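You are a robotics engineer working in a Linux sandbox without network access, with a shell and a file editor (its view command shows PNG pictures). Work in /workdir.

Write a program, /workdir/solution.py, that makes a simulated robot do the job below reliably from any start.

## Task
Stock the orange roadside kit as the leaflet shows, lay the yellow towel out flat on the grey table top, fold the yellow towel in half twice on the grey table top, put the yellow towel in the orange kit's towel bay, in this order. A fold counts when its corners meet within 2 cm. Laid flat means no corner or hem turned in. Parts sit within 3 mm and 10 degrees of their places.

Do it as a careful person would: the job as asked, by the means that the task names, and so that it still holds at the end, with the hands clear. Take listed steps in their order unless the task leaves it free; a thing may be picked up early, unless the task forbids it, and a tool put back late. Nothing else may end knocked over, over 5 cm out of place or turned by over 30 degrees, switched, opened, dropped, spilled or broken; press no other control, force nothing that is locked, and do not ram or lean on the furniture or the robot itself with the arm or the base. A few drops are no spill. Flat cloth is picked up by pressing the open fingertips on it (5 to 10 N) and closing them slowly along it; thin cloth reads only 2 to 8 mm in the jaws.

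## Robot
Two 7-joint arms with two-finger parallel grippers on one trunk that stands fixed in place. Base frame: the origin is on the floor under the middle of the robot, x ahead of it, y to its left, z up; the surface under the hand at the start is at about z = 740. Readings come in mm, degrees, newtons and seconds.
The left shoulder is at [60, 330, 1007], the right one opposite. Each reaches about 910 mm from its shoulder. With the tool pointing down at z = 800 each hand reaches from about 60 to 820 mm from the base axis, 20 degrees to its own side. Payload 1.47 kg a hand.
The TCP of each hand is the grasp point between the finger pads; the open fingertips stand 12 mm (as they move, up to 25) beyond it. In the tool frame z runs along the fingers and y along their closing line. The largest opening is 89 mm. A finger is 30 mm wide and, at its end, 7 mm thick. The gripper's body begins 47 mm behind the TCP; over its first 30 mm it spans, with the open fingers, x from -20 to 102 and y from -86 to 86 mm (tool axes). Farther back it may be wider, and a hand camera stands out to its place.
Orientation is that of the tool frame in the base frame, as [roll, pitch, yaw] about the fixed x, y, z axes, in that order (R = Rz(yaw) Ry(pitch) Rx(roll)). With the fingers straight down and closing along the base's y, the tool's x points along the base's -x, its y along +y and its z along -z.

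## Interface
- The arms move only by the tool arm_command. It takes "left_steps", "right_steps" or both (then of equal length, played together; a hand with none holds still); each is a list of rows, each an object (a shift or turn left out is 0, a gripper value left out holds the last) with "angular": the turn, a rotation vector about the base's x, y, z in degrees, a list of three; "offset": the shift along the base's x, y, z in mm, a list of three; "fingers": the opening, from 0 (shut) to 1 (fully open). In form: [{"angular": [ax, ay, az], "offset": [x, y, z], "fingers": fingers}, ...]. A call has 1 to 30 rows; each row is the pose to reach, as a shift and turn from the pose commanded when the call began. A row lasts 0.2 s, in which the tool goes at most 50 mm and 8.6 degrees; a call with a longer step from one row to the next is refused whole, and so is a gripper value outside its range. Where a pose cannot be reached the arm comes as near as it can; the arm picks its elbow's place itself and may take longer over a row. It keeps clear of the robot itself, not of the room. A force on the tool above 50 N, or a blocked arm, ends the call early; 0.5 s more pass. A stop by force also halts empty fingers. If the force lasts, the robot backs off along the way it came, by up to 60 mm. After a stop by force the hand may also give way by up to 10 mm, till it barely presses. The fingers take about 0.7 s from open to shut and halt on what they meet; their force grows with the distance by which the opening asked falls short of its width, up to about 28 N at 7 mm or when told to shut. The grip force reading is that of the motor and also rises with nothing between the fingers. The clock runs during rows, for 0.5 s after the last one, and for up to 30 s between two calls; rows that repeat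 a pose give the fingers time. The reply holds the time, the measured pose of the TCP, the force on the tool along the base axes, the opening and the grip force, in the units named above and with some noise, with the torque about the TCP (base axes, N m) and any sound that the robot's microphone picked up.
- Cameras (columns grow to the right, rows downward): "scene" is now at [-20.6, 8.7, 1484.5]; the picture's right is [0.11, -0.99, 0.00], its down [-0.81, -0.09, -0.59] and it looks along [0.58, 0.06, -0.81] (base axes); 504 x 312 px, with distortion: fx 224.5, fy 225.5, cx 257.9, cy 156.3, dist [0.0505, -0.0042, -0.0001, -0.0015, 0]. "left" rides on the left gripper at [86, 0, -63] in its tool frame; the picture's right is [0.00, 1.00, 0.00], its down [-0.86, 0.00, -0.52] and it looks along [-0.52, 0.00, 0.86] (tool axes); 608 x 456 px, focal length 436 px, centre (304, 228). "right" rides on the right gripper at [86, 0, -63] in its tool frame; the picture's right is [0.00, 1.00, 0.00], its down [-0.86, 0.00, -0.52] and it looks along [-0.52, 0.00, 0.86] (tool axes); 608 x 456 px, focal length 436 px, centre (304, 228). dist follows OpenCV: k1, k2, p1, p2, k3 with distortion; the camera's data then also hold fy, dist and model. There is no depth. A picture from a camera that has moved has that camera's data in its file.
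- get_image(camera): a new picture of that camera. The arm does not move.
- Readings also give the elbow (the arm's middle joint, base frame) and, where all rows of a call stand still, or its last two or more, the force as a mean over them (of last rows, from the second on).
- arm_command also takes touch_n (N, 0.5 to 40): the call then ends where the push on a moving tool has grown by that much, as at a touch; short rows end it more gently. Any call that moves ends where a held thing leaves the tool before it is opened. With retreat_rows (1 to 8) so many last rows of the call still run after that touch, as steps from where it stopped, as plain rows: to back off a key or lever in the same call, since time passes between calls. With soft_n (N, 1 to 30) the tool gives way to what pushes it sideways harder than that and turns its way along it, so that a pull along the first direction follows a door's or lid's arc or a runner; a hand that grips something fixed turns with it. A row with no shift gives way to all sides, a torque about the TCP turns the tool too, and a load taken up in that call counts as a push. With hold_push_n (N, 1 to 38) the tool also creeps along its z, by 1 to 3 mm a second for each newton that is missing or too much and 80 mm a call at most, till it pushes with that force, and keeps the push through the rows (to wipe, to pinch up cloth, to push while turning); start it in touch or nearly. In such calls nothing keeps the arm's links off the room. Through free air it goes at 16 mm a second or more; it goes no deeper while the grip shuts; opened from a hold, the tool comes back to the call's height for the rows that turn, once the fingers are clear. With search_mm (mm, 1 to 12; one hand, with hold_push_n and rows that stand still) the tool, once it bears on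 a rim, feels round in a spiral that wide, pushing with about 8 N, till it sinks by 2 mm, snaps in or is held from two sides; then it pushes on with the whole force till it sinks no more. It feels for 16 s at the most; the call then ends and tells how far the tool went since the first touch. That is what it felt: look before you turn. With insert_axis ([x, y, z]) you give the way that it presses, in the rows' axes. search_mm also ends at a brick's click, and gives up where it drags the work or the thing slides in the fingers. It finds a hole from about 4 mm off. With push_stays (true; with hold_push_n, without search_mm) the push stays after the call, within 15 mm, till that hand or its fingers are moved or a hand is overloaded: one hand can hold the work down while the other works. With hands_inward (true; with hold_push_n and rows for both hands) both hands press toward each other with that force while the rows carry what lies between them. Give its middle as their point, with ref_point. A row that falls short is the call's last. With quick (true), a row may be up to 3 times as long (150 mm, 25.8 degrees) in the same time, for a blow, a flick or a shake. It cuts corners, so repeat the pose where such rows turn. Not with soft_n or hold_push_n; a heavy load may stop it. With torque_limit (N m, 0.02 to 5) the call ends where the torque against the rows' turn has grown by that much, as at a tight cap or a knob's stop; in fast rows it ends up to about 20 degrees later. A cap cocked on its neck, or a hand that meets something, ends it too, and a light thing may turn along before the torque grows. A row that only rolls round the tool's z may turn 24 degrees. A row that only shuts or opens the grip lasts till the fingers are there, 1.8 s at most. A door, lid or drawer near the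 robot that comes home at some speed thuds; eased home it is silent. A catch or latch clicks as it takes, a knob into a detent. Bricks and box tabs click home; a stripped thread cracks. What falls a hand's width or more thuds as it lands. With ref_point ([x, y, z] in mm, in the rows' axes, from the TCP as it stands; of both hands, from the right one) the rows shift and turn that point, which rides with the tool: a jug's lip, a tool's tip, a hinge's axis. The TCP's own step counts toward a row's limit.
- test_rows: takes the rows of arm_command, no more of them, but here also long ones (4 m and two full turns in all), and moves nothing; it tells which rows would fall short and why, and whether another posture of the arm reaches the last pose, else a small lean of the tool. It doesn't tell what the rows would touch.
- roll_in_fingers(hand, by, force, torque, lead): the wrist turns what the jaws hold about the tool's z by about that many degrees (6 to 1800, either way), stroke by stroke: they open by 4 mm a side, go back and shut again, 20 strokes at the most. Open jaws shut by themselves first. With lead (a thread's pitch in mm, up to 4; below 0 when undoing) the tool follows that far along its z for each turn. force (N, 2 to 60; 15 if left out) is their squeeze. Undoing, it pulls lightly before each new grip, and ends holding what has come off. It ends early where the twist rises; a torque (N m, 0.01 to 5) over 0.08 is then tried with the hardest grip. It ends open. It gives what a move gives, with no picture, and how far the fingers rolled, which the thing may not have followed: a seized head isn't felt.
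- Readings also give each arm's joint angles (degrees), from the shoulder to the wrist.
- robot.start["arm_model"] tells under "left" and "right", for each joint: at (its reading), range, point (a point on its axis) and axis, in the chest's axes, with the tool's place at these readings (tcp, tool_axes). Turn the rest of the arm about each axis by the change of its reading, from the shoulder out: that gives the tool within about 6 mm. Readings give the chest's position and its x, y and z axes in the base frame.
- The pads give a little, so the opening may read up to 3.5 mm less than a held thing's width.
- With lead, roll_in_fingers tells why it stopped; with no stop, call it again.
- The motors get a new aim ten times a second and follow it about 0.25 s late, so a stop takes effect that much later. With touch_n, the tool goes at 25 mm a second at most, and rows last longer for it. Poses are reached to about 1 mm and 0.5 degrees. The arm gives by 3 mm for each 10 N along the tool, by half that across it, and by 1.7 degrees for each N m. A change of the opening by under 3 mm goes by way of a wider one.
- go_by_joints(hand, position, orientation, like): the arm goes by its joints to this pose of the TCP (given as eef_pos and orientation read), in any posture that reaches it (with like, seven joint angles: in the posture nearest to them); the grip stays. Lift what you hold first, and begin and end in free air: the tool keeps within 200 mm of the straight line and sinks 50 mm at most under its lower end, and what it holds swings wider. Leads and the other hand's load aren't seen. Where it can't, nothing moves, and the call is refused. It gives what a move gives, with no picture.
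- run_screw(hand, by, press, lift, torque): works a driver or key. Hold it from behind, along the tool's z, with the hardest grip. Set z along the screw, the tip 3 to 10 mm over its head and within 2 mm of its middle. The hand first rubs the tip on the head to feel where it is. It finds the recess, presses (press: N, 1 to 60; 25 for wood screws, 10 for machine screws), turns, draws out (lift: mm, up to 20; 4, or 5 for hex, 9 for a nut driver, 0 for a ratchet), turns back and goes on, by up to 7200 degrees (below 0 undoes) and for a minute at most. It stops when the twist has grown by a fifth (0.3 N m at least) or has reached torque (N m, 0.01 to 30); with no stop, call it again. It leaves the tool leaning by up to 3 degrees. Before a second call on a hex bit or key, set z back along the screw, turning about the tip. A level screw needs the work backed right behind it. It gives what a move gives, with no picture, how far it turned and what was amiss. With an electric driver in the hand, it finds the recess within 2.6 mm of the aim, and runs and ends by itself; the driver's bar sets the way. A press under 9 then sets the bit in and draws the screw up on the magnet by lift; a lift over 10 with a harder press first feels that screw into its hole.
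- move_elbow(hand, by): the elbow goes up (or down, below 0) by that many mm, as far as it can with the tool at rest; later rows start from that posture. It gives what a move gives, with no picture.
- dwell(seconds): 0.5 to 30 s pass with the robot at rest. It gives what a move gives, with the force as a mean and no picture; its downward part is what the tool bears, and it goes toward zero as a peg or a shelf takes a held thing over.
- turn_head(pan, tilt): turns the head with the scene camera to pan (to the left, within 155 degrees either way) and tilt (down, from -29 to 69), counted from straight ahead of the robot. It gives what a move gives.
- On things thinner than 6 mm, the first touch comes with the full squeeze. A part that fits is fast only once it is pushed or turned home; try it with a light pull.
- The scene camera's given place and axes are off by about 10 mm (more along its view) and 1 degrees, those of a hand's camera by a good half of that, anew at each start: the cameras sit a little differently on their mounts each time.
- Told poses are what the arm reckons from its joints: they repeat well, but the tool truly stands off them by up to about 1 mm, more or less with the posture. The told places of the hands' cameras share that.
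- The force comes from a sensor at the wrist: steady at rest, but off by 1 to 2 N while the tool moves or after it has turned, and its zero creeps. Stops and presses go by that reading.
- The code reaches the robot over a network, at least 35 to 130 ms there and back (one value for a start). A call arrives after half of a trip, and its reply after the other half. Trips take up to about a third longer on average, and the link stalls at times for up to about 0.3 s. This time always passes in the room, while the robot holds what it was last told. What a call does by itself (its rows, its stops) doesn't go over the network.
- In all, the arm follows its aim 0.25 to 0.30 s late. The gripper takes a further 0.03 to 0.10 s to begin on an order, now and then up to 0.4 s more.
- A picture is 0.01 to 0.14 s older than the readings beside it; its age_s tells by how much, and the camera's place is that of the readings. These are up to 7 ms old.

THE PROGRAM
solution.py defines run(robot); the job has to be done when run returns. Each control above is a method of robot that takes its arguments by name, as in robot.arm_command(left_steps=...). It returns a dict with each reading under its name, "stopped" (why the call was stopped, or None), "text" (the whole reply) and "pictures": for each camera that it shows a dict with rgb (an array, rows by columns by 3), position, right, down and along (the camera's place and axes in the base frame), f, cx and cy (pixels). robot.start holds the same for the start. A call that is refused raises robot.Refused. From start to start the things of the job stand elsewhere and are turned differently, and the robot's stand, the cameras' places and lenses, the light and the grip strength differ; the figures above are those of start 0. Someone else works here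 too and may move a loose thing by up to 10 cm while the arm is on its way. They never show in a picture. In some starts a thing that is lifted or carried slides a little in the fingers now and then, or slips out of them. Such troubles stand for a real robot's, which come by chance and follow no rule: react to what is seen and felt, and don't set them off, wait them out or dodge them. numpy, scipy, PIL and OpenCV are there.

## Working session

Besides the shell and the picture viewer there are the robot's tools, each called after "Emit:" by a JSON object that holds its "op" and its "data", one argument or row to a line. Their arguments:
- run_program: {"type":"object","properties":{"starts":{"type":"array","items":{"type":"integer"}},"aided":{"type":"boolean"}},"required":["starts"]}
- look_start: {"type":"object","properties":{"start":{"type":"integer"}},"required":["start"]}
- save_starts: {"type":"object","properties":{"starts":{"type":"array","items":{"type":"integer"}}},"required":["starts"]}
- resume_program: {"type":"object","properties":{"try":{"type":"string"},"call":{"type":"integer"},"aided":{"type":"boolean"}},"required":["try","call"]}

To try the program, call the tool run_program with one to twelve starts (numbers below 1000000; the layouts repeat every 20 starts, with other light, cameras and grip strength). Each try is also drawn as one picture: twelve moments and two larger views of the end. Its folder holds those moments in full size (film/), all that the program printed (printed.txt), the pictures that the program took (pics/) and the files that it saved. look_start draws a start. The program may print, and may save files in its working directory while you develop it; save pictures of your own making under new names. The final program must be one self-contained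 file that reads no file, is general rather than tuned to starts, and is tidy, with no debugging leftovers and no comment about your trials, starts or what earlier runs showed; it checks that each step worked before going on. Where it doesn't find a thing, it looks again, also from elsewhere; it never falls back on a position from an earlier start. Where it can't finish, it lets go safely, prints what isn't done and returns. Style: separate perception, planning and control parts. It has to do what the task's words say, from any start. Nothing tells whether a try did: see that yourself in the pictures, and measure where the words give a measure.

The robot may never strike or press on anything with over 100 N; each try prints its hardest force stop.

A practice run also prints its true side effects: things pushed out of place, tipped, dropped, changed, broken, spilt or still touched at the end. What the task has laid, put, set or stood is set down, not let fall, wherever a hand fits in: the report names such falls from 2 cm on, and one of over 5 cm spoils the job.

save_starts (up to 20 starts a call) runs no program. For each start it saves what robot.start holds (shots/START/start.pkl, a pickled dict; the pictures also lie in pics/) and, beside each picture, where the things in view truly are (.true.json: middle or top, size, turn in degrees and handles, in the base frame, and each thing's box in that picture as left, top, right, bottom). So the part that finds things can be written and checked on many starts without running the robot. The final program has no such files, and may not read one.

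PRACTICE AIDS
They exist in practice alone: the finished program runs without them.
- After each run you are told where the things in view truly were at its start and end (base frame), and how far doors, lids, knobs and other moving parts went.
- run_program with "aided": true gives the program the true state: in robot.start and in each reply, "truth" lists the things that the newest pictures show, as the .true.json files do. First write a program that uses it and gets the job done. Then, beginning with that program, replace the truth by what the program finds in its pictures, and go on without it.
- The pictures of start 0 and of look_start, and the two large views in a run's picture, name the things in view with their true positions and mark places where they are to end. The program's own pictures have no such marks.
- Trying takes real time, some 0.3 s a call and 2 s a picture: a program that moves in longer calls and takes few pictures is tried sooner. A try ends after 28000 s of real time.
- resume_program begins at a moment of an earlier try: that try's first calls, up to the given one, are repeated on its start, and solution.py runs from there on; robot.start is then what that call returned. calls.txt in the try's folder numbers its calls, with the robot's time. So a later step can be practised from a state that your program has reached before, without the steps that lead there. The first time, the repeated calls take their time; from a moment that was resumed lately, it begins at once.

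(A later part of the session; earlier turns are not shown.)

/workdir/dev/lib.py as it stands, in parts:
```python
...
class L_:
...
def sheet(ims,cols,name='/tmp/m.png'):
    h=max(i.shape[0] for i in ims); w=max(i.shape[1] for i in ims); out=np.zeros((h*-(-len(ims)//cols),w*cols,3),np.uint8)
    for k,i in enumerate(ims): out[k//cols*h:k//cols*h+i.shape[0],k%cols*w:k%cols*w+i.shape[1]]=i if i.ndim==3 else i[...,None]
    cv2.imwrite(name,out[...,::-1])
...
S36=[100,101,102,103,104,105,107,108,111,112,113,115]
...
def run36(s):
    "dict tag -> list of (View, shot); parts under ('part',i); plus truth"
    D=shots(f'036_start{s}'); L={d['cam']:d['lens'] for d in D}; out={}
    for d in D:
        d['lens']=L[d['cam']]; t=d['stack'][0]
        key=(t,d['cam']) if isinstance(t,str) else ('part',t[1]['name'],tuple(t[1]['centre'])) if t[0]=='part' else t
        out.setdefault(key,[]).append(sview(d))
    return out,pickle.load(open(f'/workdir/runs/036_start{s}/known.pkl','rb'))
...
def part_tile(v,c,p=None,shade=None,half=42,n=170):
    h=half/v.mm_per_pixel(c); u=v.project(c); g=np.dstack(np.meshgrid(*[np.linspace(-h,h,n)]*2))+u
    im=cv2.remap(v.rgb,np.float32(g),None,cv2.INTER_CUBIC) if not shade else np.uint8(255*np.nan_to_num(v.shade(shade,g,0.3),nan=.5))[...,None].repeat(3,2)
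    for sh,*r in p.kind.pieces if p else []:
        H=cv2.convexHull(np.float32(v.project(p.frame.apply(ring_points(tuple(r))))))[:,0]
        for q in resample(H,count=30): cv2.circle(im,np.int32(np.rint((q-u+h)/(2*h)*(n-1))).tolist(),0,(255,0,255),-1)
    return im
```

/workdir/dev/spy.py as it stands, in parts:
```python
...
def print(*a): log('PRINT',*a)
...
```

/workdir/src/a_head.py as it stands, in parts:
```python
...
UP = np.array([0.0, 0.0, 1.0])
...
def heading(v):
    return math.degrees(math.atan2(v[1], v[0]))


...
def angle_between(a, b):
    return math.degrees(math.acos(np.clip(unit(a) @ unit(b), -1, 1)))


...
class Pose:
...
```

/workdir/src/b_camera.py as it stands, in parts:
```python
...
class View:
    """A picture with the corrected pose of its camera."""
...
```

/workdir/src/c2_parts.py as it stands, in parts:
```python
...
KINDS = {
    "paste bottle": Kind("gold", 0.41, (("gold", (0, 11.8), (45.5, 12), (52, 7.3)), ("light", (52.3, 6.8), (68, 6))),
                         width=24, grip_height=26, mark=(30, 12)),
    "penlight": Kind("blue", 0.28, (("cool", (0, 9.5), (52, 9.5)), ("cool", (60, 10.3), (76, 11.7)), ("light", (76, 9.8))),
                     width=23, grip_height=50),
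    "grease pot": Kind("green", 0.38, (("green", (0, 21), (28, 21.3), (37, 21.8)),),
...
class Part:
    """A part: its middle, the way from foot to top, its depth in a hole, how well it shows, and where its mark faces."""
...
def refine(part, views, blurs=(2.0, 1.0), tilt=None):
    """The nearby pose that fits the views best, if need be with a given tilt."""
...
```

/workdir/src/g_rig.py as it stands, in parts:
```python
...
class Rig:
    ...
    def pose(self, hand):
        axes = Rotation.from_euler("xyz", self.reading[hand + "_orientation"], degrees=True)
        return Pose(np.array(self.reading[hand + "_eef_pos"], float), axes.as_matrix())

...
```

```bash
cd /workdir && cat src/i_towel.py; cat dev/spy.py dev/pt.py dev/ct.py dev/pl.py dev/lib.py dev/tp.py dev/tpl.py dev/ed.py dev/mk.sh; cat /tmp/e.py
```

```text
# =============================================================================
# Control: the towel
# =============================================================================

class Folder:
    """Spreads, folds and stows the towel."""

    def __init__(self, rig, bench):
        self.rig, self.bench = rig, bench

    def look(self, hand, centre, yaw, tilt, distance, z=CLOTH_Z):
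        self.rig.travel({hand: viewing(at_height(centre, TABLE_Z), yaw, tilt, distance)}, FULL_OPENING, rest=2)
        return find_towel(self.rig.picture(hand), z)

    def look_at_all(self, centre, distance=480.0, z=CLOTH_Z):
        """The whole outline, sought from other places if it is not where it was left."""
        self.rig.park("right")
        for _ in range(3):
            sheet = self.look("left", centre, 0, 31, distance, z)
            if sheet and sheet.whole:
                return sheet
            if not sheet:
                self.rig.park("left")
            seen = sheet or find_towel(self.rig.picture("scene"))
            centre, distance = seen.box.centre - [25, 0] if seen else self.bench.middle, 520.0
        if not sheet:
            raise Trouble("the towel is not in sight")
        return sheet

    def hover(self, grips, opening):
        def above(height, apart=0.0):
            return {hand: leaned(hand, Pose(at_height(grip.spot + apart * SIDE[hand], self.bench.floor(grip.spot) + height),
                                            tool_axes(grip.yaw)), 5) for hand, grip in grips.items()}

        close = len(grips) == 2 and grips["left"].spot[1] - grips["right"].spot[1] < 200
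        self.rig.travel(above(170, np.array([0.0, 110.0])) if close else above(130), opening)
        if close:
            self.rig.move(above(110))
        self.rig.move(above(tip_length(opening) + 10), speed=28, rest=3)
        self.rig.tare(grips)

    def press(self, hands, opening, push):
        """Set the fingertips down from just above the cloth, until both bear about the same."""
        rig = self.rig
        rig.glide({hand: rig.aim[hand].shifted(-8 * UP) for hand in hands})
        rig.fingers(hands, [opening] * 3, hold_push_n=rig.push_reading(hands, push))
        for _ in range(4):
            if all(abs(rig.rocking(hand)) < 0.06 and rig.force(hand)[2] > 0.6 * push for hand in hands):
                break
            rig.bear(hands, opening, push, rows=2)

    def pinch(self, grips, how):
        """Gather a ridge, clamp it and lift it a little; tells if all grips are good."""
        rig = self.rig
        self.hover(grips, how.openings[0])
        self.press(grips, how.openings[0], how.push)
        for opening in how.openings[1:]:
            rig.bear(grips, opening, how.push)
        rig.fingers(grips, [0])
        rig.glide({hand: rig.aim[hand].shifted(20 * UP) for hand in grips}, speed=10)
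        return all(how.widths[0] < rig.width(hand) < how.widths[1] for hand in grips)

    def unpinch(self, hands, drift=(0.0, 0.0)):
        """Set a ridge down and spread it out with the fingertips, which meanwhile drift to one side."""
        rig = self.rig
        rig.glide({hand: Pose(at_height(rig.aim[hand].p, self.bench.floor(rig.aim[hand].p) + 36),
                              tool_axes(tool_yaw(rig.aim[hand].R))) for hand in hands}, speed=10, rest=3)
        rig.tare(hands)
        rig.glide({hand: rig.aim[hand].shifted(-7 * UP) for hand in hands})
        rig.fingers(hands, [10])
        rig.bear(hands, 10, 8, rows=2)
        for opening in (28, 46, 58):
            rig.bear(hands, opening, 8, drift=at_height(drift, 0) / 3)
        rig.glide({hand: leaned(hand, rig.aim[hand].raised(TABLE_Z + 140)) for hand in hands}, speed=25)

    def part_hands(self):
        aim = self.rig.aim
        self.rig.glide({hand: leaned(hand, aim[hand].shifted([0, 90 * SIDE[hand], 0]).raised(TABLE_Z + 180))
                        if aim[hand].p[2] < TABLE_Z + 180 else aim[hand] for hand in HANDS})

    def release(self, hands, opening):
        """Open, and draw the fingers off the cloth along their own length."""
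        rig = self.rig
        rig.fingers(hands, [opening])
        back = {hand: rig.aim[hand].shifted(-62 * rig.aim[hand].R[:, 2]) for hand in hands}
        rig.glide({hand: [pose, leaned(hand, Pose(at_height(pose.p, TABLE_Z + 150), tool_axes(tool_yaw(pose.R))))]
                   for hand, pose in back.items()}, speed=22)

    def put_down(self):
        """Lower whatever cloth the hands hold onto the table and let go of it."""
        rig = self.rig
        holding = [hand for hand in HANDS if 0.6 < rig.width(hand) < 18]
        if len(holding) == 1:
            rig.park(OTHER[holding[0]])
        if holding:
            middle = np.mean([rig.pose(hand).p[:2] for hand in holding], axis=0)
            grips = {hand: Grip(rig.pose(hand).p[:2] - middle, tool_yaw(rig.pose(hand).R)) for hand in holding}
            height = max(rig.pose(holding[0]).p[2] - TABLE_Z, 120)
            rig.glide(stroke(grips, self.bench.middle, 0, ((-80, height, 0), (30, 45, 0))), speed=25)
            self.release(holding, 50)
        for hand in HANDS:
            rig.park(hand)

    def draw_out(self, hand, grip, goal):
        self.rig.park(OTHER[hand])
        if self.pinch({hand: grip}, CORNER_PINCH):
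            self.rig.move({hand: Pose(at_height(goal.spot, TABLE_Z + 55), tool_axes(goal.yaw))}, speed=25)
            self.unpinch([hand])

    def relay(self, sheet, grips, turn_over):
        """Hang the towel from two grips, draw it taut, and trail it onto the table; gives where the grips end."""
        rig, middle = self.rig, self.bench.middle
        if not self.pinch(grips, CORNER_PINCH):
            self.unpinch(HANDS)
            return grip_frame(grips).centre
        way = 180.0 * ((grip_frame(grips).local(sheet.outline.mean(axis=0))[0] > 0) != turn_over)
        rig.move(hanging_path(grips, middle, way), speed=30, rest=2)
        slack = 340 - norm(rig.aim["left"].p - rig.aim["right"].p)
        rig.glide({hand: rig.aim[hand].shifted([0, SIDE[hand] * slack / 2, 0]) for hand in HANDS}, speed=4, touch_n=2.0)
        if min(rig.width(hand) for hand in HANDS) < 0.6:
            raise Trouble("the towel slipped out of a hand")
        taut = abreast(in_frame(grips, grip_frame(grips)), norm(rig.aim["left"].p - rig.aim["right"].p) - 5)
        rig.move(stroke(taut, middle, way, LAY), speed=25)
        self.unpinch(HANDS, along(way) * 36)
        return middle + along(way) * LAY[-1][0]

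    def wipe(self, hand, grips, last):
        """Stroke along a hem with light fingertips while the other hand holds its far end down."""
        rig = self.rig
        self.hover(grips, WIPE_OPENING)
        self.press([OTHER[hand]], WIPE_OPENING, 12)
        self.press([hand], WIPE_OPENING, WIPE_PUSH)
        rig.shift(hand, at_height(last - grips[hand].spot, 0), speed=7, hold_push_n=rig.push_reading([hand], WIPE_PUSH))
        rig.glide({hand: leaned(hand, rig.aim[hand].raised(TABLE_Z + 130)) for hand in HANDS}, speed=25)
        self.part_hands()

    def smooth(self, sheet):
        """Wipe out the flaws of an open towel, each twice at most; gives the towel as it then lies."""
        wiped = []
        while lies_open(sheet):
            plans = {index: wiping_grips(sheet, index, axis, self.bench) for index, axis in sheet.flaws.items()}
            index = next((index for index in plans if plans[index] and wiped.count(index) < 2), None)
            if index is None:
                break
            self.wipe(*plans[index])
            wiped.append(index)
            sheet = self.look_at_all(self.bench.middle)
        return sheet

    def spread(self):
        """Hang and lay the towel until it is flat; it is turned over where a flap may be tucked under."""
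        tried, turn_over = [], True
        for _ in range(10):
            sheet = self.smooth(self.look_at_all(self.bench.middle))
            if lies_flat(sheet):
                return sheet
            turn_over = turn_over or (lies_open(sheet) and bool(sheet.flaws))
            score, grips = spreading_grips(sheet, self.bench, tried[-2:])
            drawing = drawing_grips(sheet, self.bench, tried[-2:])
            if drawing and (not grips or (sheet.share < 0.45 and score < 100 and not tried)):
                self.draw_out(*drawing)
                tried.append(drawing[1].spot)
            elif grips:
                tried, turn_over = tried[-1:] * (sheet.share < 0.45) + [self.relay(sheet, grips, turn_over)], False
            else:
                raise Trouble("no corner of the towel is within reach")
            self.part_hands()
        raise Trouble("the towel does not lie flat")

    def fold(self, sheet, folds):
        """Pinch both ends of the middle line, lift until the halves hang together, and lay them down."""
        rig, middle = self.rig, self.bench.middle
        plan_grips, how, origin, way, points = {
            1: (first_fold_grips, HEM_PINCH, middle, 0, FIRST_FOLD),
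            2: (second_fold_grips, STRIP_PINCH, middle - [25, 0], 90, SECOND_FOLD)}[folds]
        for _ in range(3):
            grips = plan_grips(sheet.box)
            if self.pinch(grips, how):
                break
            self.unpinch(HANDS)
            self.part_hands()
            sheet = self.look_at_all(sheet.box.centre)
            if not (lies_flat(sheet) if folds == 1 else lies_folded(sheet, 1)):
                raise Trouble("a pinch has rumpled the towel")
        else:
            raise Trouble("the towel could not be pinched for folding")
        rig.move({hand: rig.aim[hand].raised(TABLE_Z + points[0][1]) for hand in HANDS}, speed=25)
        rig.move(stroke(in_frame(grips, sheet.box), origin, way, points[:1]), speed=25, rest=2)
        rig.move(stroke(in_frame(grips, sheet.box), origin, way, points[1:]), speed=20)
        self.release(HANDS, 22)
        self.part_hands()
        sheet = self.look_at_all(origin + along(way) * (points[-1][0] - 60), 430)
        if not lies_folded(sheet, folds):
            raise Trouble("the corners of a fold do not meet")
        return sheet

    def stow(self, sheet):
        """Scoop up the last crease and draw the towel over the rim into its bay."""
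        bay = self.bench.bay
        if not self.pinch(scoop_grip(sheet.box), CREASE_SCOOP):
            raise Trouble("the folded towel could not be picked up")
        self.rig.move(stroke({"left": Grip(np.zeros(2), bay.yaw)}, bay.apply([-6, 0]), bay.yaw + 90, STOW), speed=20)
        self.release(["left"], 22)
        sheet = self.look_at_all(bay.centre, 380, CLOTH_Z + 6)
        if not lies_folded(sheet, 2) or max(outside_by(bay.corners, point) for point in sheet.outline) > 3:
            raise Trouble("the towel does not lie folded in its bay")


import time as _time, pickle as _pickle, builtins as _bi, traceback as _tb
np.set_printoptions(precision=1,suppress=True,linewidth=200)
_LOG=open('log.txt','w')
def log(*a): _bi.print(*a,file=_LOG,flush=True)
def print(*a): log('PRINT',*a)
class TimeUp(BaseException): pass
def limited(seconds):
    def deco(f):
        def g(robot):
            Spy.limit=seconds
            try: f(robot)
            except TimeUp: log('PRINT TIMEUP')
        return g
    return deco
class Spy:
    "logs every robot call to log.txt; keeps pictures with truth in shots.pkl"
    me=None; limit=1e9
    def __init__(s,robot):
        Spy.me=s; s.r=robot; s.start=dict(robot.start); s.Refused=robot.Refused; s.n=0; s.t0=_time.time(); s.truth=robot.start.get('truth'); s.last=s.start; s.shots=open('shots.pkl','wb'); s.stack=[]; s.rig=None
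        if 'left_eef_pos' not in s.start: s.start=dict(s.dwell(seconds=0.5))
        if 'arm_model' not in s.start or len(s.start.get('pictures',()))<3:
            s.start['pictures']={c:{'rgb':np.full((9,9,3),128)} for c in('left','right','scene')}
            s.start['arm_model']={h:{'axis':[(Rotation.from_euler('xyz',s.start[h+'_orientation'],degrees=True).as_matrix()[:,2]*g).tolist()]*7} for h,g in(('left',-1),('right',1))}
    def thing(s,name): return next((t for t in s.truth or [] if t['name'].endswith(name)),None)
    def __getattr__(s,name):
        def call(**k):
            s.n+=1
            if s.last.get('time_s',0)>s.limit: raise TimeUp()
            try: r=getattr(s.r,name)(**k)
            except s.Refused as e: log('  #',s.n,name,'REFUSED',e); raise
            s.truth=r.get('truth',s.truth)
            hs=[h for h in HANDS if h+'_steps' in k or k.get('hand')==h or name=='dwell']
            if 'time_s' in r:
                s.last=r
                ex={a:v for a,v in r.items() if not a.startswith(('left_','right_','left j','right j','chest','head','truth','pict','text','time','stopped'))}
                log('  #',s.n,name[:3],r['time_s'],int(_time.time()-s.t0),*[f"{h[0]} p{r[h+'_eef_pos']} F{r[h+'_contact_force']} w{r[h+'_width']} M{r[h+'_moment']} o{r[h+'_orientation']} j{[int(x) for x in r[h+'_joint angles']]}".replace(', ',',') for h in hs],*[f'{a[:5]}={v:.1f}' for a,v in k.items() if a in('touch_n','hold_push_n','search_mm','soft_n')],('STOP '+r['stopped'][:130]) if r['stopped'] else '',ex or '')
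            else:
                t=s.thing('towel') if name=='get_image' else None
                log('  #',s.n,name,k.get('camera',r['text'][:150]),*(('TOWEL',np.int32(t['own_corners']).tolist(),t['lies_open'],t['top_z']) if t else ()))
                if name=='get_image':
                    c=k['camera']; _pickle.dump(dict(n=s.n,cam=c,pic=r['pictures'][c],truth=r.get('truth'),stack=list(s.stack),lens=s.rig.lens[c].error,grey=s.rig.lens[c].grey,read={a:v for a,v in s.last.items() if a.startswith(('left','right','time'))}),s.shots); s.shots.flush()
            return r
        return call
def trace(cls,names,show=lambda r:''):
    def wrap_(name):
        f=getattr(cls,name)
        def g(self,*a,**k):
            S=Spy.me; tag=name+''.join(f':{x}' for x in a if isinstance(x,(int,str))); S.stack.append(tag); log('>'*len(S.stack),tag)
            try: r=f(self,*a,**k)
            except Trouble as e: log('<'*len(S.stack),tag,'TROUBLE',e); raise
            finally: S.stack.pop()
            log('<'*(len(S.stack)+1),tag,'@',S.n,show(r)); return r
        setattr(cls,name,g)
    for n in names.split(): wrap_(n)
def sheet_text(s): return 'NONE' if not s else f'SHEET c{s.box.centre} yaw {s.box.yaw:.1f} size{s.box.size} share {s.share:.3f} over {s.overhang:.1f} gaps{s.gaps} whole {s.whole}'
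_init=Rig.__init__
def _rig_init(self,robot): _init(self,robot); Spy.me.rig=self
Rig.__init__=_rig_init
def save(name,img): cv2.imwrite(name+'.png',np.ascontiguousarray(img[...,::-1]))
def ptext(p): return 'NONE' if not p else f"{p.name} {p.centre} t{p.tilt:.0f} h{heading(p.axis):.0f} s{p.score:.2f} spin{p.spin}"
def tpart(p):
    T=[t for t in Spy.me.truth or [] if p.name.split()[-1] in t['name']]
    t=min(T,key=lambda t:norm(p.centre-t['centre']),default=None)
    return '' if not t else f" TRUE e{p.centre-t['centre']} t{t['tilt']} y{t['yaw']}"
trace(Surveyor,'survey',lambda r:f"tray {r[0].tray.centre} {r[0].tray.yaw:.1f} board {r[0].board.centre} {r[0].board.yaw:.1f} leaf {r[0].leaflet.centre} {r[0].leaflet.yaw:.1f} {sheet_text(r[0].towel)} EMPTY {len(r[1])}\n"+'\n'.join('   S '+ptext(p) for p in r[0].parts if not p.sunk))
trace(Stocker,'inspect',lambda p:ptext(p)+tpart(p))
trace(Stocker,'pick insert set_down')
trace(Stocker,'feel_down',lambda h:f'{h:.1f}')
_make=Stocker.make
def _m(self,m):
    ln=lambda q:f"{q.p} y{tool_yaw(q.R):.0f} l{angle_between(q.R[:,2],-UP):.0f} r{posture(m.hand,q).roll:.0f}"
    log('MOVE',m.hand,m.part.name,ln(m.pick),'->',ln(m.place),'FINAL'*m.final); return _make(self,m)
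Stocker.make=_m
_is_there=is_there
def is_there(p,vs,within=3.0):
    f=refine(p,vs,tilt=p.tilt); r=_is_there(p,vs,within); log('THERE',r,p.name,len(vs),p.sunk,f'{f.score:.2f}',f.centre-p.centre,tpart(p) if len(vs)==1 else ''); return r
_fp=find_pattern
def find_pattern(pat,vs,g,*a):
    r=_fp(pat,vs,g,*a); log('PATTERN',pat.shade,len(vs),a,'NONE' if not r else f'{r.centre} d{r.centre-g.centre} {r.yaw:.1f} s{pattern_support(pat,vs,r.centre,r.yaw,1.0):.2f} s0{pattern_support(pat,vs,g.centre,g.yaw,2.0):.2f}'); return r
trace(Folder,'spread draw_out smooth wipe fold stow unpinch put_down relay')
trace(Folder,'look',sheet_text)
_pinch=Folder.pinch
def _p(self,grips,how):
    ok=_pinch(self,grips,how); log('PINCH',how.openings,{h:(g.spot.round(1).tolist(),round(g.yaw),self.rig.width(h)) for h,g in grips.items()},'' if ok else 'BAD')
    return ok
Folder.pinch=_p
_abreast=abreast
def abreast(g,span):
    log('ABREAST',round(span)); return _abreast(g,span)
"pl.py RUNDIR [from to] : compact log; without range only the marks"
import sys,re
L=open(f'/workdir/runs/{sys.argv[1]}/log.txt').read().splitlines(); a,b=map(int,sys.argv[2:4]) if len(sys.argv)>3 else (0,0); n=0
for l in L:
    m=re.match(r'  # (\d+)',l)
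    if m: n=int(m[1])
    if b:
        if a<=n<=b: print(re.sub(r' M\[.*?\]| o\[.*?\]','',l)[:260])
    elif re.match(r'PRINT|MOVE',l) or 'STOP' in l and 'touch' not in l or 'reach' in l: print(n,l[:170] if not m else l[-150:])
import glob,pickle,sys
exec('\n'.join(open(f).read() for f in sorted(glob.glob('/workdir/src/*.py'))))
np.set_printoptions(precision=1,suppress=True,linewidth=200)
CAL=pickle.load(open('/workdir/dev/cal004.pkl','rb'))
S4=[3,5,7,10,11,12,13,15,17,18]
def data(s): return pickle.load(open(f'/workdir/runs/004_start{s}/data.pkl','rb'))
import functools
data=functools.cache(data)
@functools.cache
def _grey(run,cam): return Lens({'rgb':cv2.imread(f'/workdir/runs/{run}/pics/000_{cam}.png')[...,::-1]}).grey
class L_:
    def __init__(s,grey,error): s.grey=np.float32(grey); s.error=np.array(error,float)
def view(s,d): return View(d['pic'],L_(_grey(f'004_start{s}',d['hand']),CAL.get((s,d['hand']),np.zeros(6))),d['hand']!='scene')
def up(im): return np.ascontiguousarray(np.swapaxes(im,0,1)[::-1,::-1])
def sheet(ims,cols,name='/tmp/m.png'):
    h=max(i.shape[0] for i in ims); w=max(i.shape[1] for i in ims); out=np.zeros((h*-(-len(ims)//cols),w*cols,3),np.uint8)
    for k,i in enumerate(ims): out[k//cols*h:k//cols*h+i.shape[0],k%cols*w:k%cols*w+i.shape[1]]=i if i.ndim==3 else i[...,None]
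    cv2.imwrite(name,out[...,::-1])
def shots(run):
    f=open(f'/workdir/runs/{run}/shots.pkl','rb'); out=[]
    while True:
        try: out.append(dict(pickle.load(f),run=run))
        except Exception: return out
def sview(d): return View(d['pic'],L_(d['grey'] if 'grey' in d else _grey(d['run'],d['cam']),d['lens']),d['cam']!='scene')
def sthing(d,n): return next((t for t in d['truth'] or [] if t['name'].endswith(n)),None)
def towel_tile(d,label='',half=230,step=1.7):
    v=sview(d); t=sthing(d,'towel'); sh=find_towel(v); c=t['centre'] if t else sh.box.centre if sh else v.on_plane(v.centre,742)
    p=Plan(c,half,742,step); im=up(p.sample(v,v.rgb)); n=im.shape[0]-1; Q=lambda xy:np.int32(n-p.to_cells(xy)[::-1]).tolist()
    for i,k in enumerate(t['own_corners'] if t else []): q=Q(v.on_plane(v.project(k),742)); cv2.putText(im,str(i),(q[0]-3,q[1]+4),0,0.4,(0,0,255),1)
    for k in sh.corners if sh else []:
        q=Q(k.tip); cv2.circle(im,q,2,(255,0,0),-1)
        if k.merit>0: cv2.putText(im,f'{k.merit:.0f}',(q[0]+6,q[1]-6),0,0.33,(0,0,0),1)
    cv2.putText(im,f"{label}#{d['n']}",(2,12),0,0.42,(255,0,255),1); return im
S36=[100,101,102,103,104,105,107,108,111,112,113,115]
@functools.lru_cache(2)
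def run36(s):
    "dict tag -> list of (View, shot); parts under ('part',i); plus truth"
    D=shots(f'036_start{s}'); L={d['cam']:d['lens'] for d in D}; out={}
    for d in D:
        d['lens']=L[d['cam']]; t=d['stack'][0]
        key=(t,d['cam']) if isinstance(t,str) else ('part',t[1]['name'],tuple(t[1]['centre'])) if t[0]=='part' else t
        out.setdefault(key,[]).append(sview(d))
    return out,pickle.load(open(f'/workdir/runs/036_start{s}/known.pkl','rb'))
def known(K,n): return next((t for k,t in K.items() if k[0].endswith(n)),None)
def part_tile(v,c,p=None,shade=None,half=42,n=170):
    h=half/v.mm_per_pixel(c); u=v.project(c); g=np.dstack(np.meshgrid(*[np.linspace(-h,h,n)]*2))+u
    im=cv2.remap(v.rgb,np.float32(g),None,cv2.INTER_CUBIC) if not shade else np.uint8(255*np.nan_to_num(v.shade(shade,g,0.3),nan=.5))[...,None].repeat(3,2)
    for sh,*r in p.kind.pieces if p else []:
        H=cv2.convexHull(np.float32(v.project(p.frame.apply(ring_points(tuple(r))))))[:,0]
        for q in resample(H,count=30): cv2.circle(im,np.int32(np.rint((q-u+h)/(2*h)*(n-1))).tolist(),0,(255,0,255),-1)
    return im
exec(open('/workdir/dev/lib.py').read())
import time
NAME=lambda n:next(k for k in KINDS if k.split()[-1] in n)
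def bench36(K):
    g=lambda n:(lambda t:Box(np.array(t['centre'][:2]),t['yaw']+90))(known(K,n)); l=g('leaflet')
    return Bench(replace(g('tray'),size=TRAY_SIZE),replace(g('board'),size=BOARD_SIZE),Box(l.apply([-96.5,0]),l.yaw))
if len(sys.argv)>1:
  OUT={}
  for s in S36:
    V,K=run36(s); B=bench36(K); o=[]; t0=time.time()
    for k,vs in V.items():
        if k[0]!='part' or len(vs)<2: continue
        t=next(t for t in K.values() if t['name']==k[1] and tuple(t['centre'])==k[2]); c=np.array(k[2])
        p=fit_part(NAME(k[1]),vs,c+[7,-5,0],B.floor); OUT[s,k]=p and (p.name,p.centre,p.axis,t)
        o.append(k[1].split()[-1][:3]+(' NONE' if not p else f" {p.score:.2f}"+(f" e{np.int32(np.rint(p.centre-c))}" if norm(p.centre-c)>1.8 else '')+(f" t{p.tilt:.0f}/{t['tilt']}" if p.tilt>1 or t['tilt'] else '')))
        if p and p.kind.mark and p.tilt<1: sp=find_spin(p,vs); o[-1]+=f" s{'-' if sp is None else round(wrap(sp+heading(p.axis)-t['yaw'],p.kind.period))}"
    print(s,' | '.join(o),round(time.time()-t0))
  pickle.dump(OUT,open('/tmp/fits.pkl','wb'))
import sys; A=sys.argv[1:]; sys.argv=sys.argv[:1]
exec(open('/workdir/dev/tp.py').read())
OUT=pickle.load(open('/tmp/fits.pkl','rb'))
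for s in map(int,A) if A else S36:
    V,K=run36(s); B=bench36(K); t0=time.time()
    vs=V['survey','right']+V['leaf','left']
    B.towel=max(filter(None,map(find_towel,vs)),key=lambda s:(s.whole,s.share))
    for t in K.values():
        if not any(n in t['name'] for n in('pot','tape','bearing','bottle','nut','penlight')): continue
        f=OUT.get((s,('part',t['name'],tuple(t['centre'])))); n=NAME(t['name'])
        if outside_by(B.towel.outline,t['centre'])>0: B.parts.append(Part(n,np.array(t['centre'])+[0,0,.5],f[2] if f else UP,spin=(t['yaw']-90) if KINDS[n].mark else None))
    o=[]
    for h in HOLES:
        ps=sorted((p for p in B.parts if p.name==h.name and not p.sunk),key=lambda p:p.tilt)
        if not ps: continue
        p=ps[0]; o.append('| '+h.name.split()[-1][:3])
        for _ in range(4):
            m=MovePlanner(p,h,B).best_move()
            if not m: o.append(f'NONE{p.centre}'); break
            L=looking_poses(m.hand,p,B); R=route(B,m.hand,m.pick,m.place,m.boxes,B.obstacles(but=p))
            ln=lambda q:round(angle_between(q.R[:,2],-UP))
            o.append(m.hand[0].upper()+(f'{ln(m.pick)}>{ln(m.place)}' if ln(m.pick) or ln(m.place) else '')+f"h{max(q.p[2] for q in R)-m.pick.p[2]:.0f}"+('' if len(L)==3 else f'v{len(L)}')+('' if all(within_reach(m.hand,q,170) for q in R) else '!'))
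            B.parts.remove(p); q=p.moved(m.pick,m.place)
            p=seated_part(h,B.tray) if m.final else replace(q,axis=UP if q.tilt<45 else q.axis,spin=37. if p.kind.mark else None); B.parts.append(p)
            if m.final: break
    print(s,*o,round(time.time()-t0),flush=True)
def sub(f,a,b):
    f='/workdir/src/'+f; s=open(f).read(); assert s.count(a)==1,(f,a,s.count(a)); open(f,'w').write(s.replace(a,b))
def between(f,a,b,new):
    f='/workdir/src/'+f; s=open(f).read(); i=s.index(a); j=s.index(b,i+1) if b else len(s); open(f,'w').write(s[:i]+new+s[j:])
cat src/*.py dev/spy.py "$@" > solution.py; python3 -c "import ast;ast.parse(open('solution.py').read())"; python3 -m pyflakes solution.py 2>/dev/null | grep -i undefined
@limited(700)
def run(robot):
    S=Spy(robot); rig=Rig(S); sv=Surveyor(rig)
    for k in range(6):
        try:
            bench,empty=sv.survey()
            if not empty: print('STOCKED'); return
            Stocker(rig,bench).stock(empty)
        except Trouble as e: print(e)
```

```bash
cd /workdir && ls /tmp/fits.pkl && cat > /tmp/n1.py <<'E'
import sys; sys.argv=sys.argv[:1]
exec(open('/workdir/dev/tp.py').read())
OUT=pickle.load(open('/tmp/fits.pkl','rb'))
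N=[]
for s in S36:
    V,K=run36(s)
    for k,vs in V.items():
        if k[0]=='part' and 'nut' in k[1] and len(vs)>1 and OUT.get((s,k)):
            f=OUT[s,k]; N.append((s,f[1],f[2],f[3],[dict(rgb=v.rgb,position=v.told.p,right=v.told.R[:,0],down=v.told.R[:,1],along=v.told.R[:,2],f=v.focal[0],cx=v.centre[0],cy=v.centre[1],pose=(v.pose.p,v.pose.R),grey=v.grey) for v in vs]))
            print(s,f[1],f[3]['tilt'],round(angle_between(f[2],UP)),round(heading(f[2])),f[3]['yaw'],f[3].get('size'),len(vs))
pickle.dump(N,open('/tmp/nuts.pkl','wb'))
print(f[3])
E
python3 /tmp/n1.py
```

```text
/tmp/fits.pkl
100 [632.  -87.9 754.8] 0 0 0 89.0 [22.0, 21.0, 31.0] 3
100 [569.7 -98.2 755.3] 0 0 0 -173.0 [22.0, 21.0, 31.0] 3
101 [ 678.2 -164.2  755.6] 0 0 0 -118.0 [22.0, 21.0, 31.0] 3
101 [ 601.4 -466.5  755.4] 0 0 0 33.0 [22.0, 21.0, 31.0] 3
102 [ 622.  -481.6  755.4] 0 0 0 -116.0 [22.0, 21.0, 31.0] 3
102 [ 407.8 -224.   764.5] 0 0 0 39.0 [22.0, 21.0, 31.0] 3
102 [ 410.4 -311.1  764.7] 0 0 0 -16.0 [22.0, 21.0, 31.0] 3
103 [332.9 -30.9 754.8] 0 0 0 85.0 [22.0, 21.0, 31.0] 3
103 [ 669.  -310.1  756.1] 0 0 0 -129.0 [22.0, 21.0, 31.0] 3
103 [ 353.6 -317.8  749.7] 93 81 89 3.0 [22.0, 21.0, 31.0] 3
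104 [453.  -57.  755.5] 0 0 0 16.0 [22.0, 21.0, 31.0] 3
104 [ 377.8 -178.2  764.9] 0 0 0 -109.0 [22.0, 21.0, 31.0] 3
104 [ 575.4 -128.8  764.9] 0 0 0 52.0 [22.0, 21.0, 31.0] 3
105 [ 597.  -223.4  749. ] 93 90 -11 -100.0 [22.0, 21.0, 31.0] 3
105 [ 583.2 -292.8  755.6] 0 0 0 -58.0 [22.0, 21.0, 31.0] 3
105 [ 304.6 -205.7  764.7] 0 0 0 -139.0 [22.0, 21.0, 31.0] 3
107 [ 347.2 -262.1  764.2] 0 0 0 139.0 [22.0, 21.0, 31.0] 3
107 [ 301.  -367.   755.1] 0 0 0 -156.0 [22.0, 21.0, 31.0] 3
107 [ 408.5 -123.7  755. ] 0 0 0 91.0 [22.0, 21.0, 31.0] 3
108 [ 521.7 -320.3  749.4] 93 90 -95 -10.0 [22.0, 21.0, 31.0] 3
108 [ 341.2 -352.7  755.4] 0 0 0 171.0 [22.0, 21.0, 31.0] 3
108 [629.9 -75.3 755.4] 0 0 0 -84.0 [22.0, 21.0, 31.0] 2
111 [ 577.6 -398.3  755. ] 0 0 0 -158.0 [22.0, 21.0, 31.0] 3
111 [ 566.  -156.6  764. ] 0 0 0 19.0 [22.0, 21.0, 31.0] 3
111 [ 526.7 -175.1  763.9] 0 0 0 87.0 [22.0, 21.0, 31.0] 3
112 [ 567.6 -169.7  754.9] 0 0 0 152.0 [22.0, 21.0, 31.0] 3
112 [ 646.3 -406.9  755. ] 0 0 0 134.0 [22.0, 21.0, 31.0] 3
112 [ 266.1 -248.1  748.7] 93 90 175 92.0 [22.0, 21.0, 31.0] 3
113 [ 384.  -207.9  755.2] 0 0 0 -157.0 [22.0, 21.0, 31.0] 3
113 [ 337.9 -235.3  755.5] 0 0 0 -163.0 [22.0, 21.0, 31.0] 3
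113 [ 431.5 -437.7  764.6] 0 0 0 125.0 [22.0, 21.0, 31.0] 3
115 [ 327.  -319.6  765.1] 0 0 0 64.0 [22.0, 21.0, 31.0] 3
115 [ 217.9 -291.6  749.5] 93 90 -167 104.0 [22.0, 21.0, 31.0] 3
115 [ 316.6 -477.2  755.1] 0 0 0 76.0 [22.0, 21.0, 31.0] 3
{'name': 'gold wheel nut', 'centre': [317.0, -477.0, 755.0], 'size': [22.0, 21.0, 31.0], 'yaw': 76.0, 'tilt': 0, 'foot_top_z': [740.0, 771.0]}
```

```bash
cd /workdir && cat > /tmp/nl.py <<'E'
exec(open('/workdir/dev/lib.py').read())
def mk(d):
    v=View(d,L_(d['grey'],np.zeros(6))); v.pose=Pose(*d['pose']); return v
N=[(s,c,a,t,[mk(d) for d in ds]) for s,c,a,t,ds in pickle.load(open('/tmp/nuts.pkl','rb'))]
N=[(s,c,(-a if s==103 and t['tilt'] else a),t,vs) for s,c,a,t,vs in N]
E
cat > /tmp/n2.py <<'E'
exec(open('/tmp/nl.py').read())
T=[]
for s,c,a,t,vs in [n for n in N if n[3]['tilt']]+[N[i] for i in (0,5,7)]:
    for v in vs: T.append(part_tile(v,c,None,half=21,n=230))
sheet(T,6)
E
python3 /tmp/n2.py
```

```text
(no output)
```

View /tmp/m.png

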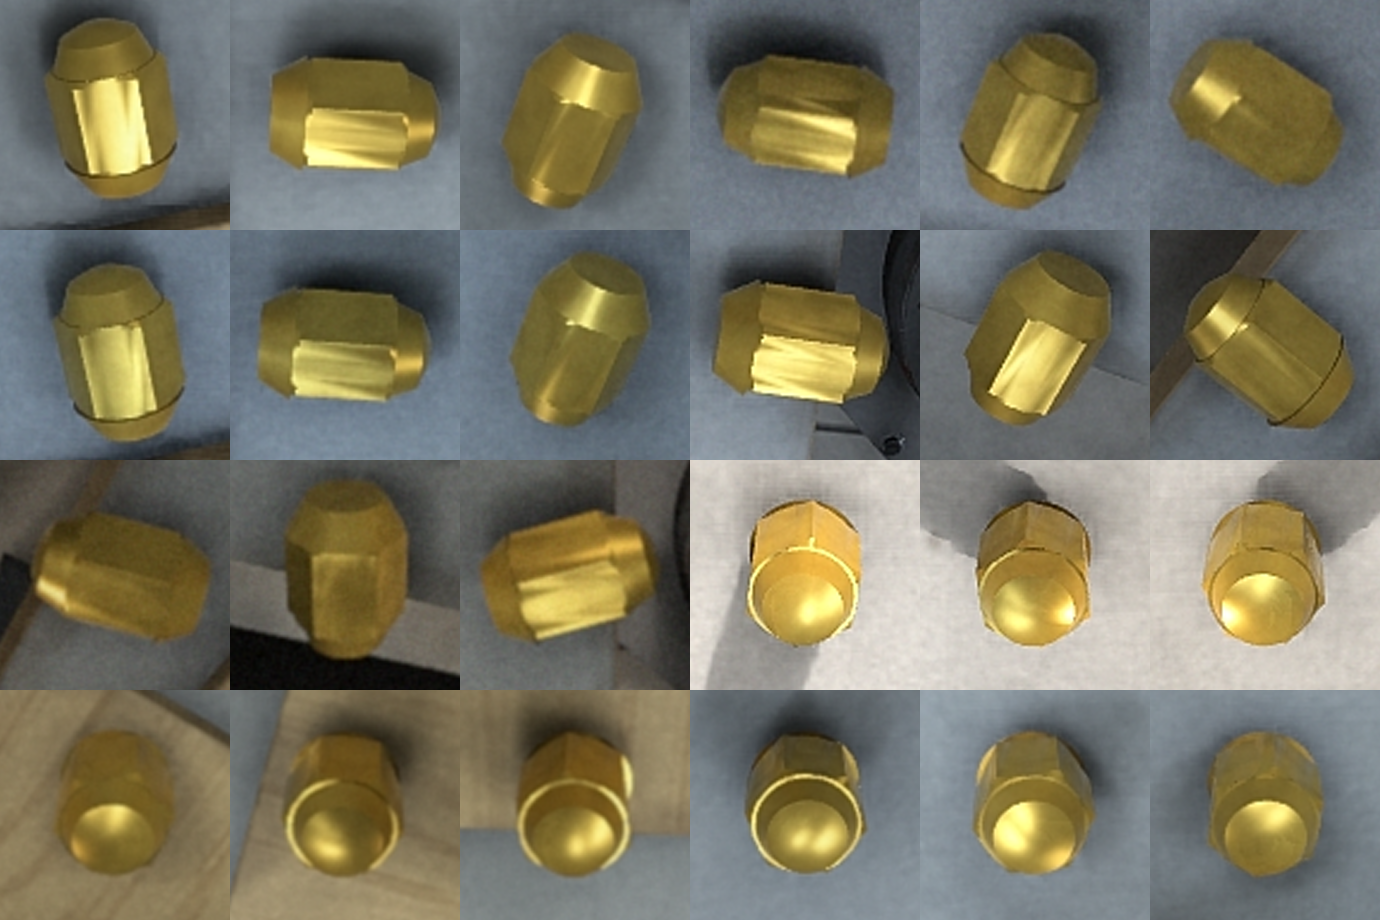

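```bash
cd /workdir && cat > /tmp/n3.py <<'E'
exec(open('/tmp/nl.py').read())
import time
K0=KINDS['wheel nut']
M={'one':K0.pieces,
 'two':(("gold",(0,6.8),(6,10.7),(23.8,10.1)),("gold",(23.8,8.8),(28.8,6.6),(30.4,3.8),(31,1))),
}
for name,pieces in M.items():
  KINDS['wheel nut']=replace(K0,pieces=pieces)
  for mode in('joint','single'):
    o=[];t0=time.time(); sc=[]
    for s,c,a,t,vs in [n for n in N if n[3]['tilt']]+[n for n in N if not n[3]['tilt']][::2]:
        r=[]
        for sg in(1,-1):
            p=Part('wheel nut',c,a*sg); tilt=93 if t['tilt'] else p.tilt
            p=refine(p,vs,(2.,1.),tilt)
            r.append(p.score if mode=='joint' else np.mean([refine(p,[v],(1.,.7),tilt).score for v in vs]))
        o.append(r[0]-r[1]); sc.append(r[0])
    print(name,mode,np.int32(1000*np.array(o[:5])),np.int32(1000*np.array(o[5:])),np.int32(100*np.array([min(sc),max(sc)])),round(time.time()-t0))
E
python3 /tmp/n3.py
```

```text
one joint [26 75 71 70 44] [54 15  4 57 23 55 19 63 16  2 34 33  0 17 13] [43 66] 3
one single [16 11 27 68 59] [83 48 22 38 51 33 52 46 43 35 53 58 19 26 36] [48 59] 8
two joint [36 72 64 75 45] [85 49 35 84 52 91 57 84 53 45 45 70 34 36 21] [34 46] 5
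two single [60 45 54 61 64] [83 71 53 77 68 86 85 79 61 82 48 74 61 48 39] [31 41] 11
```

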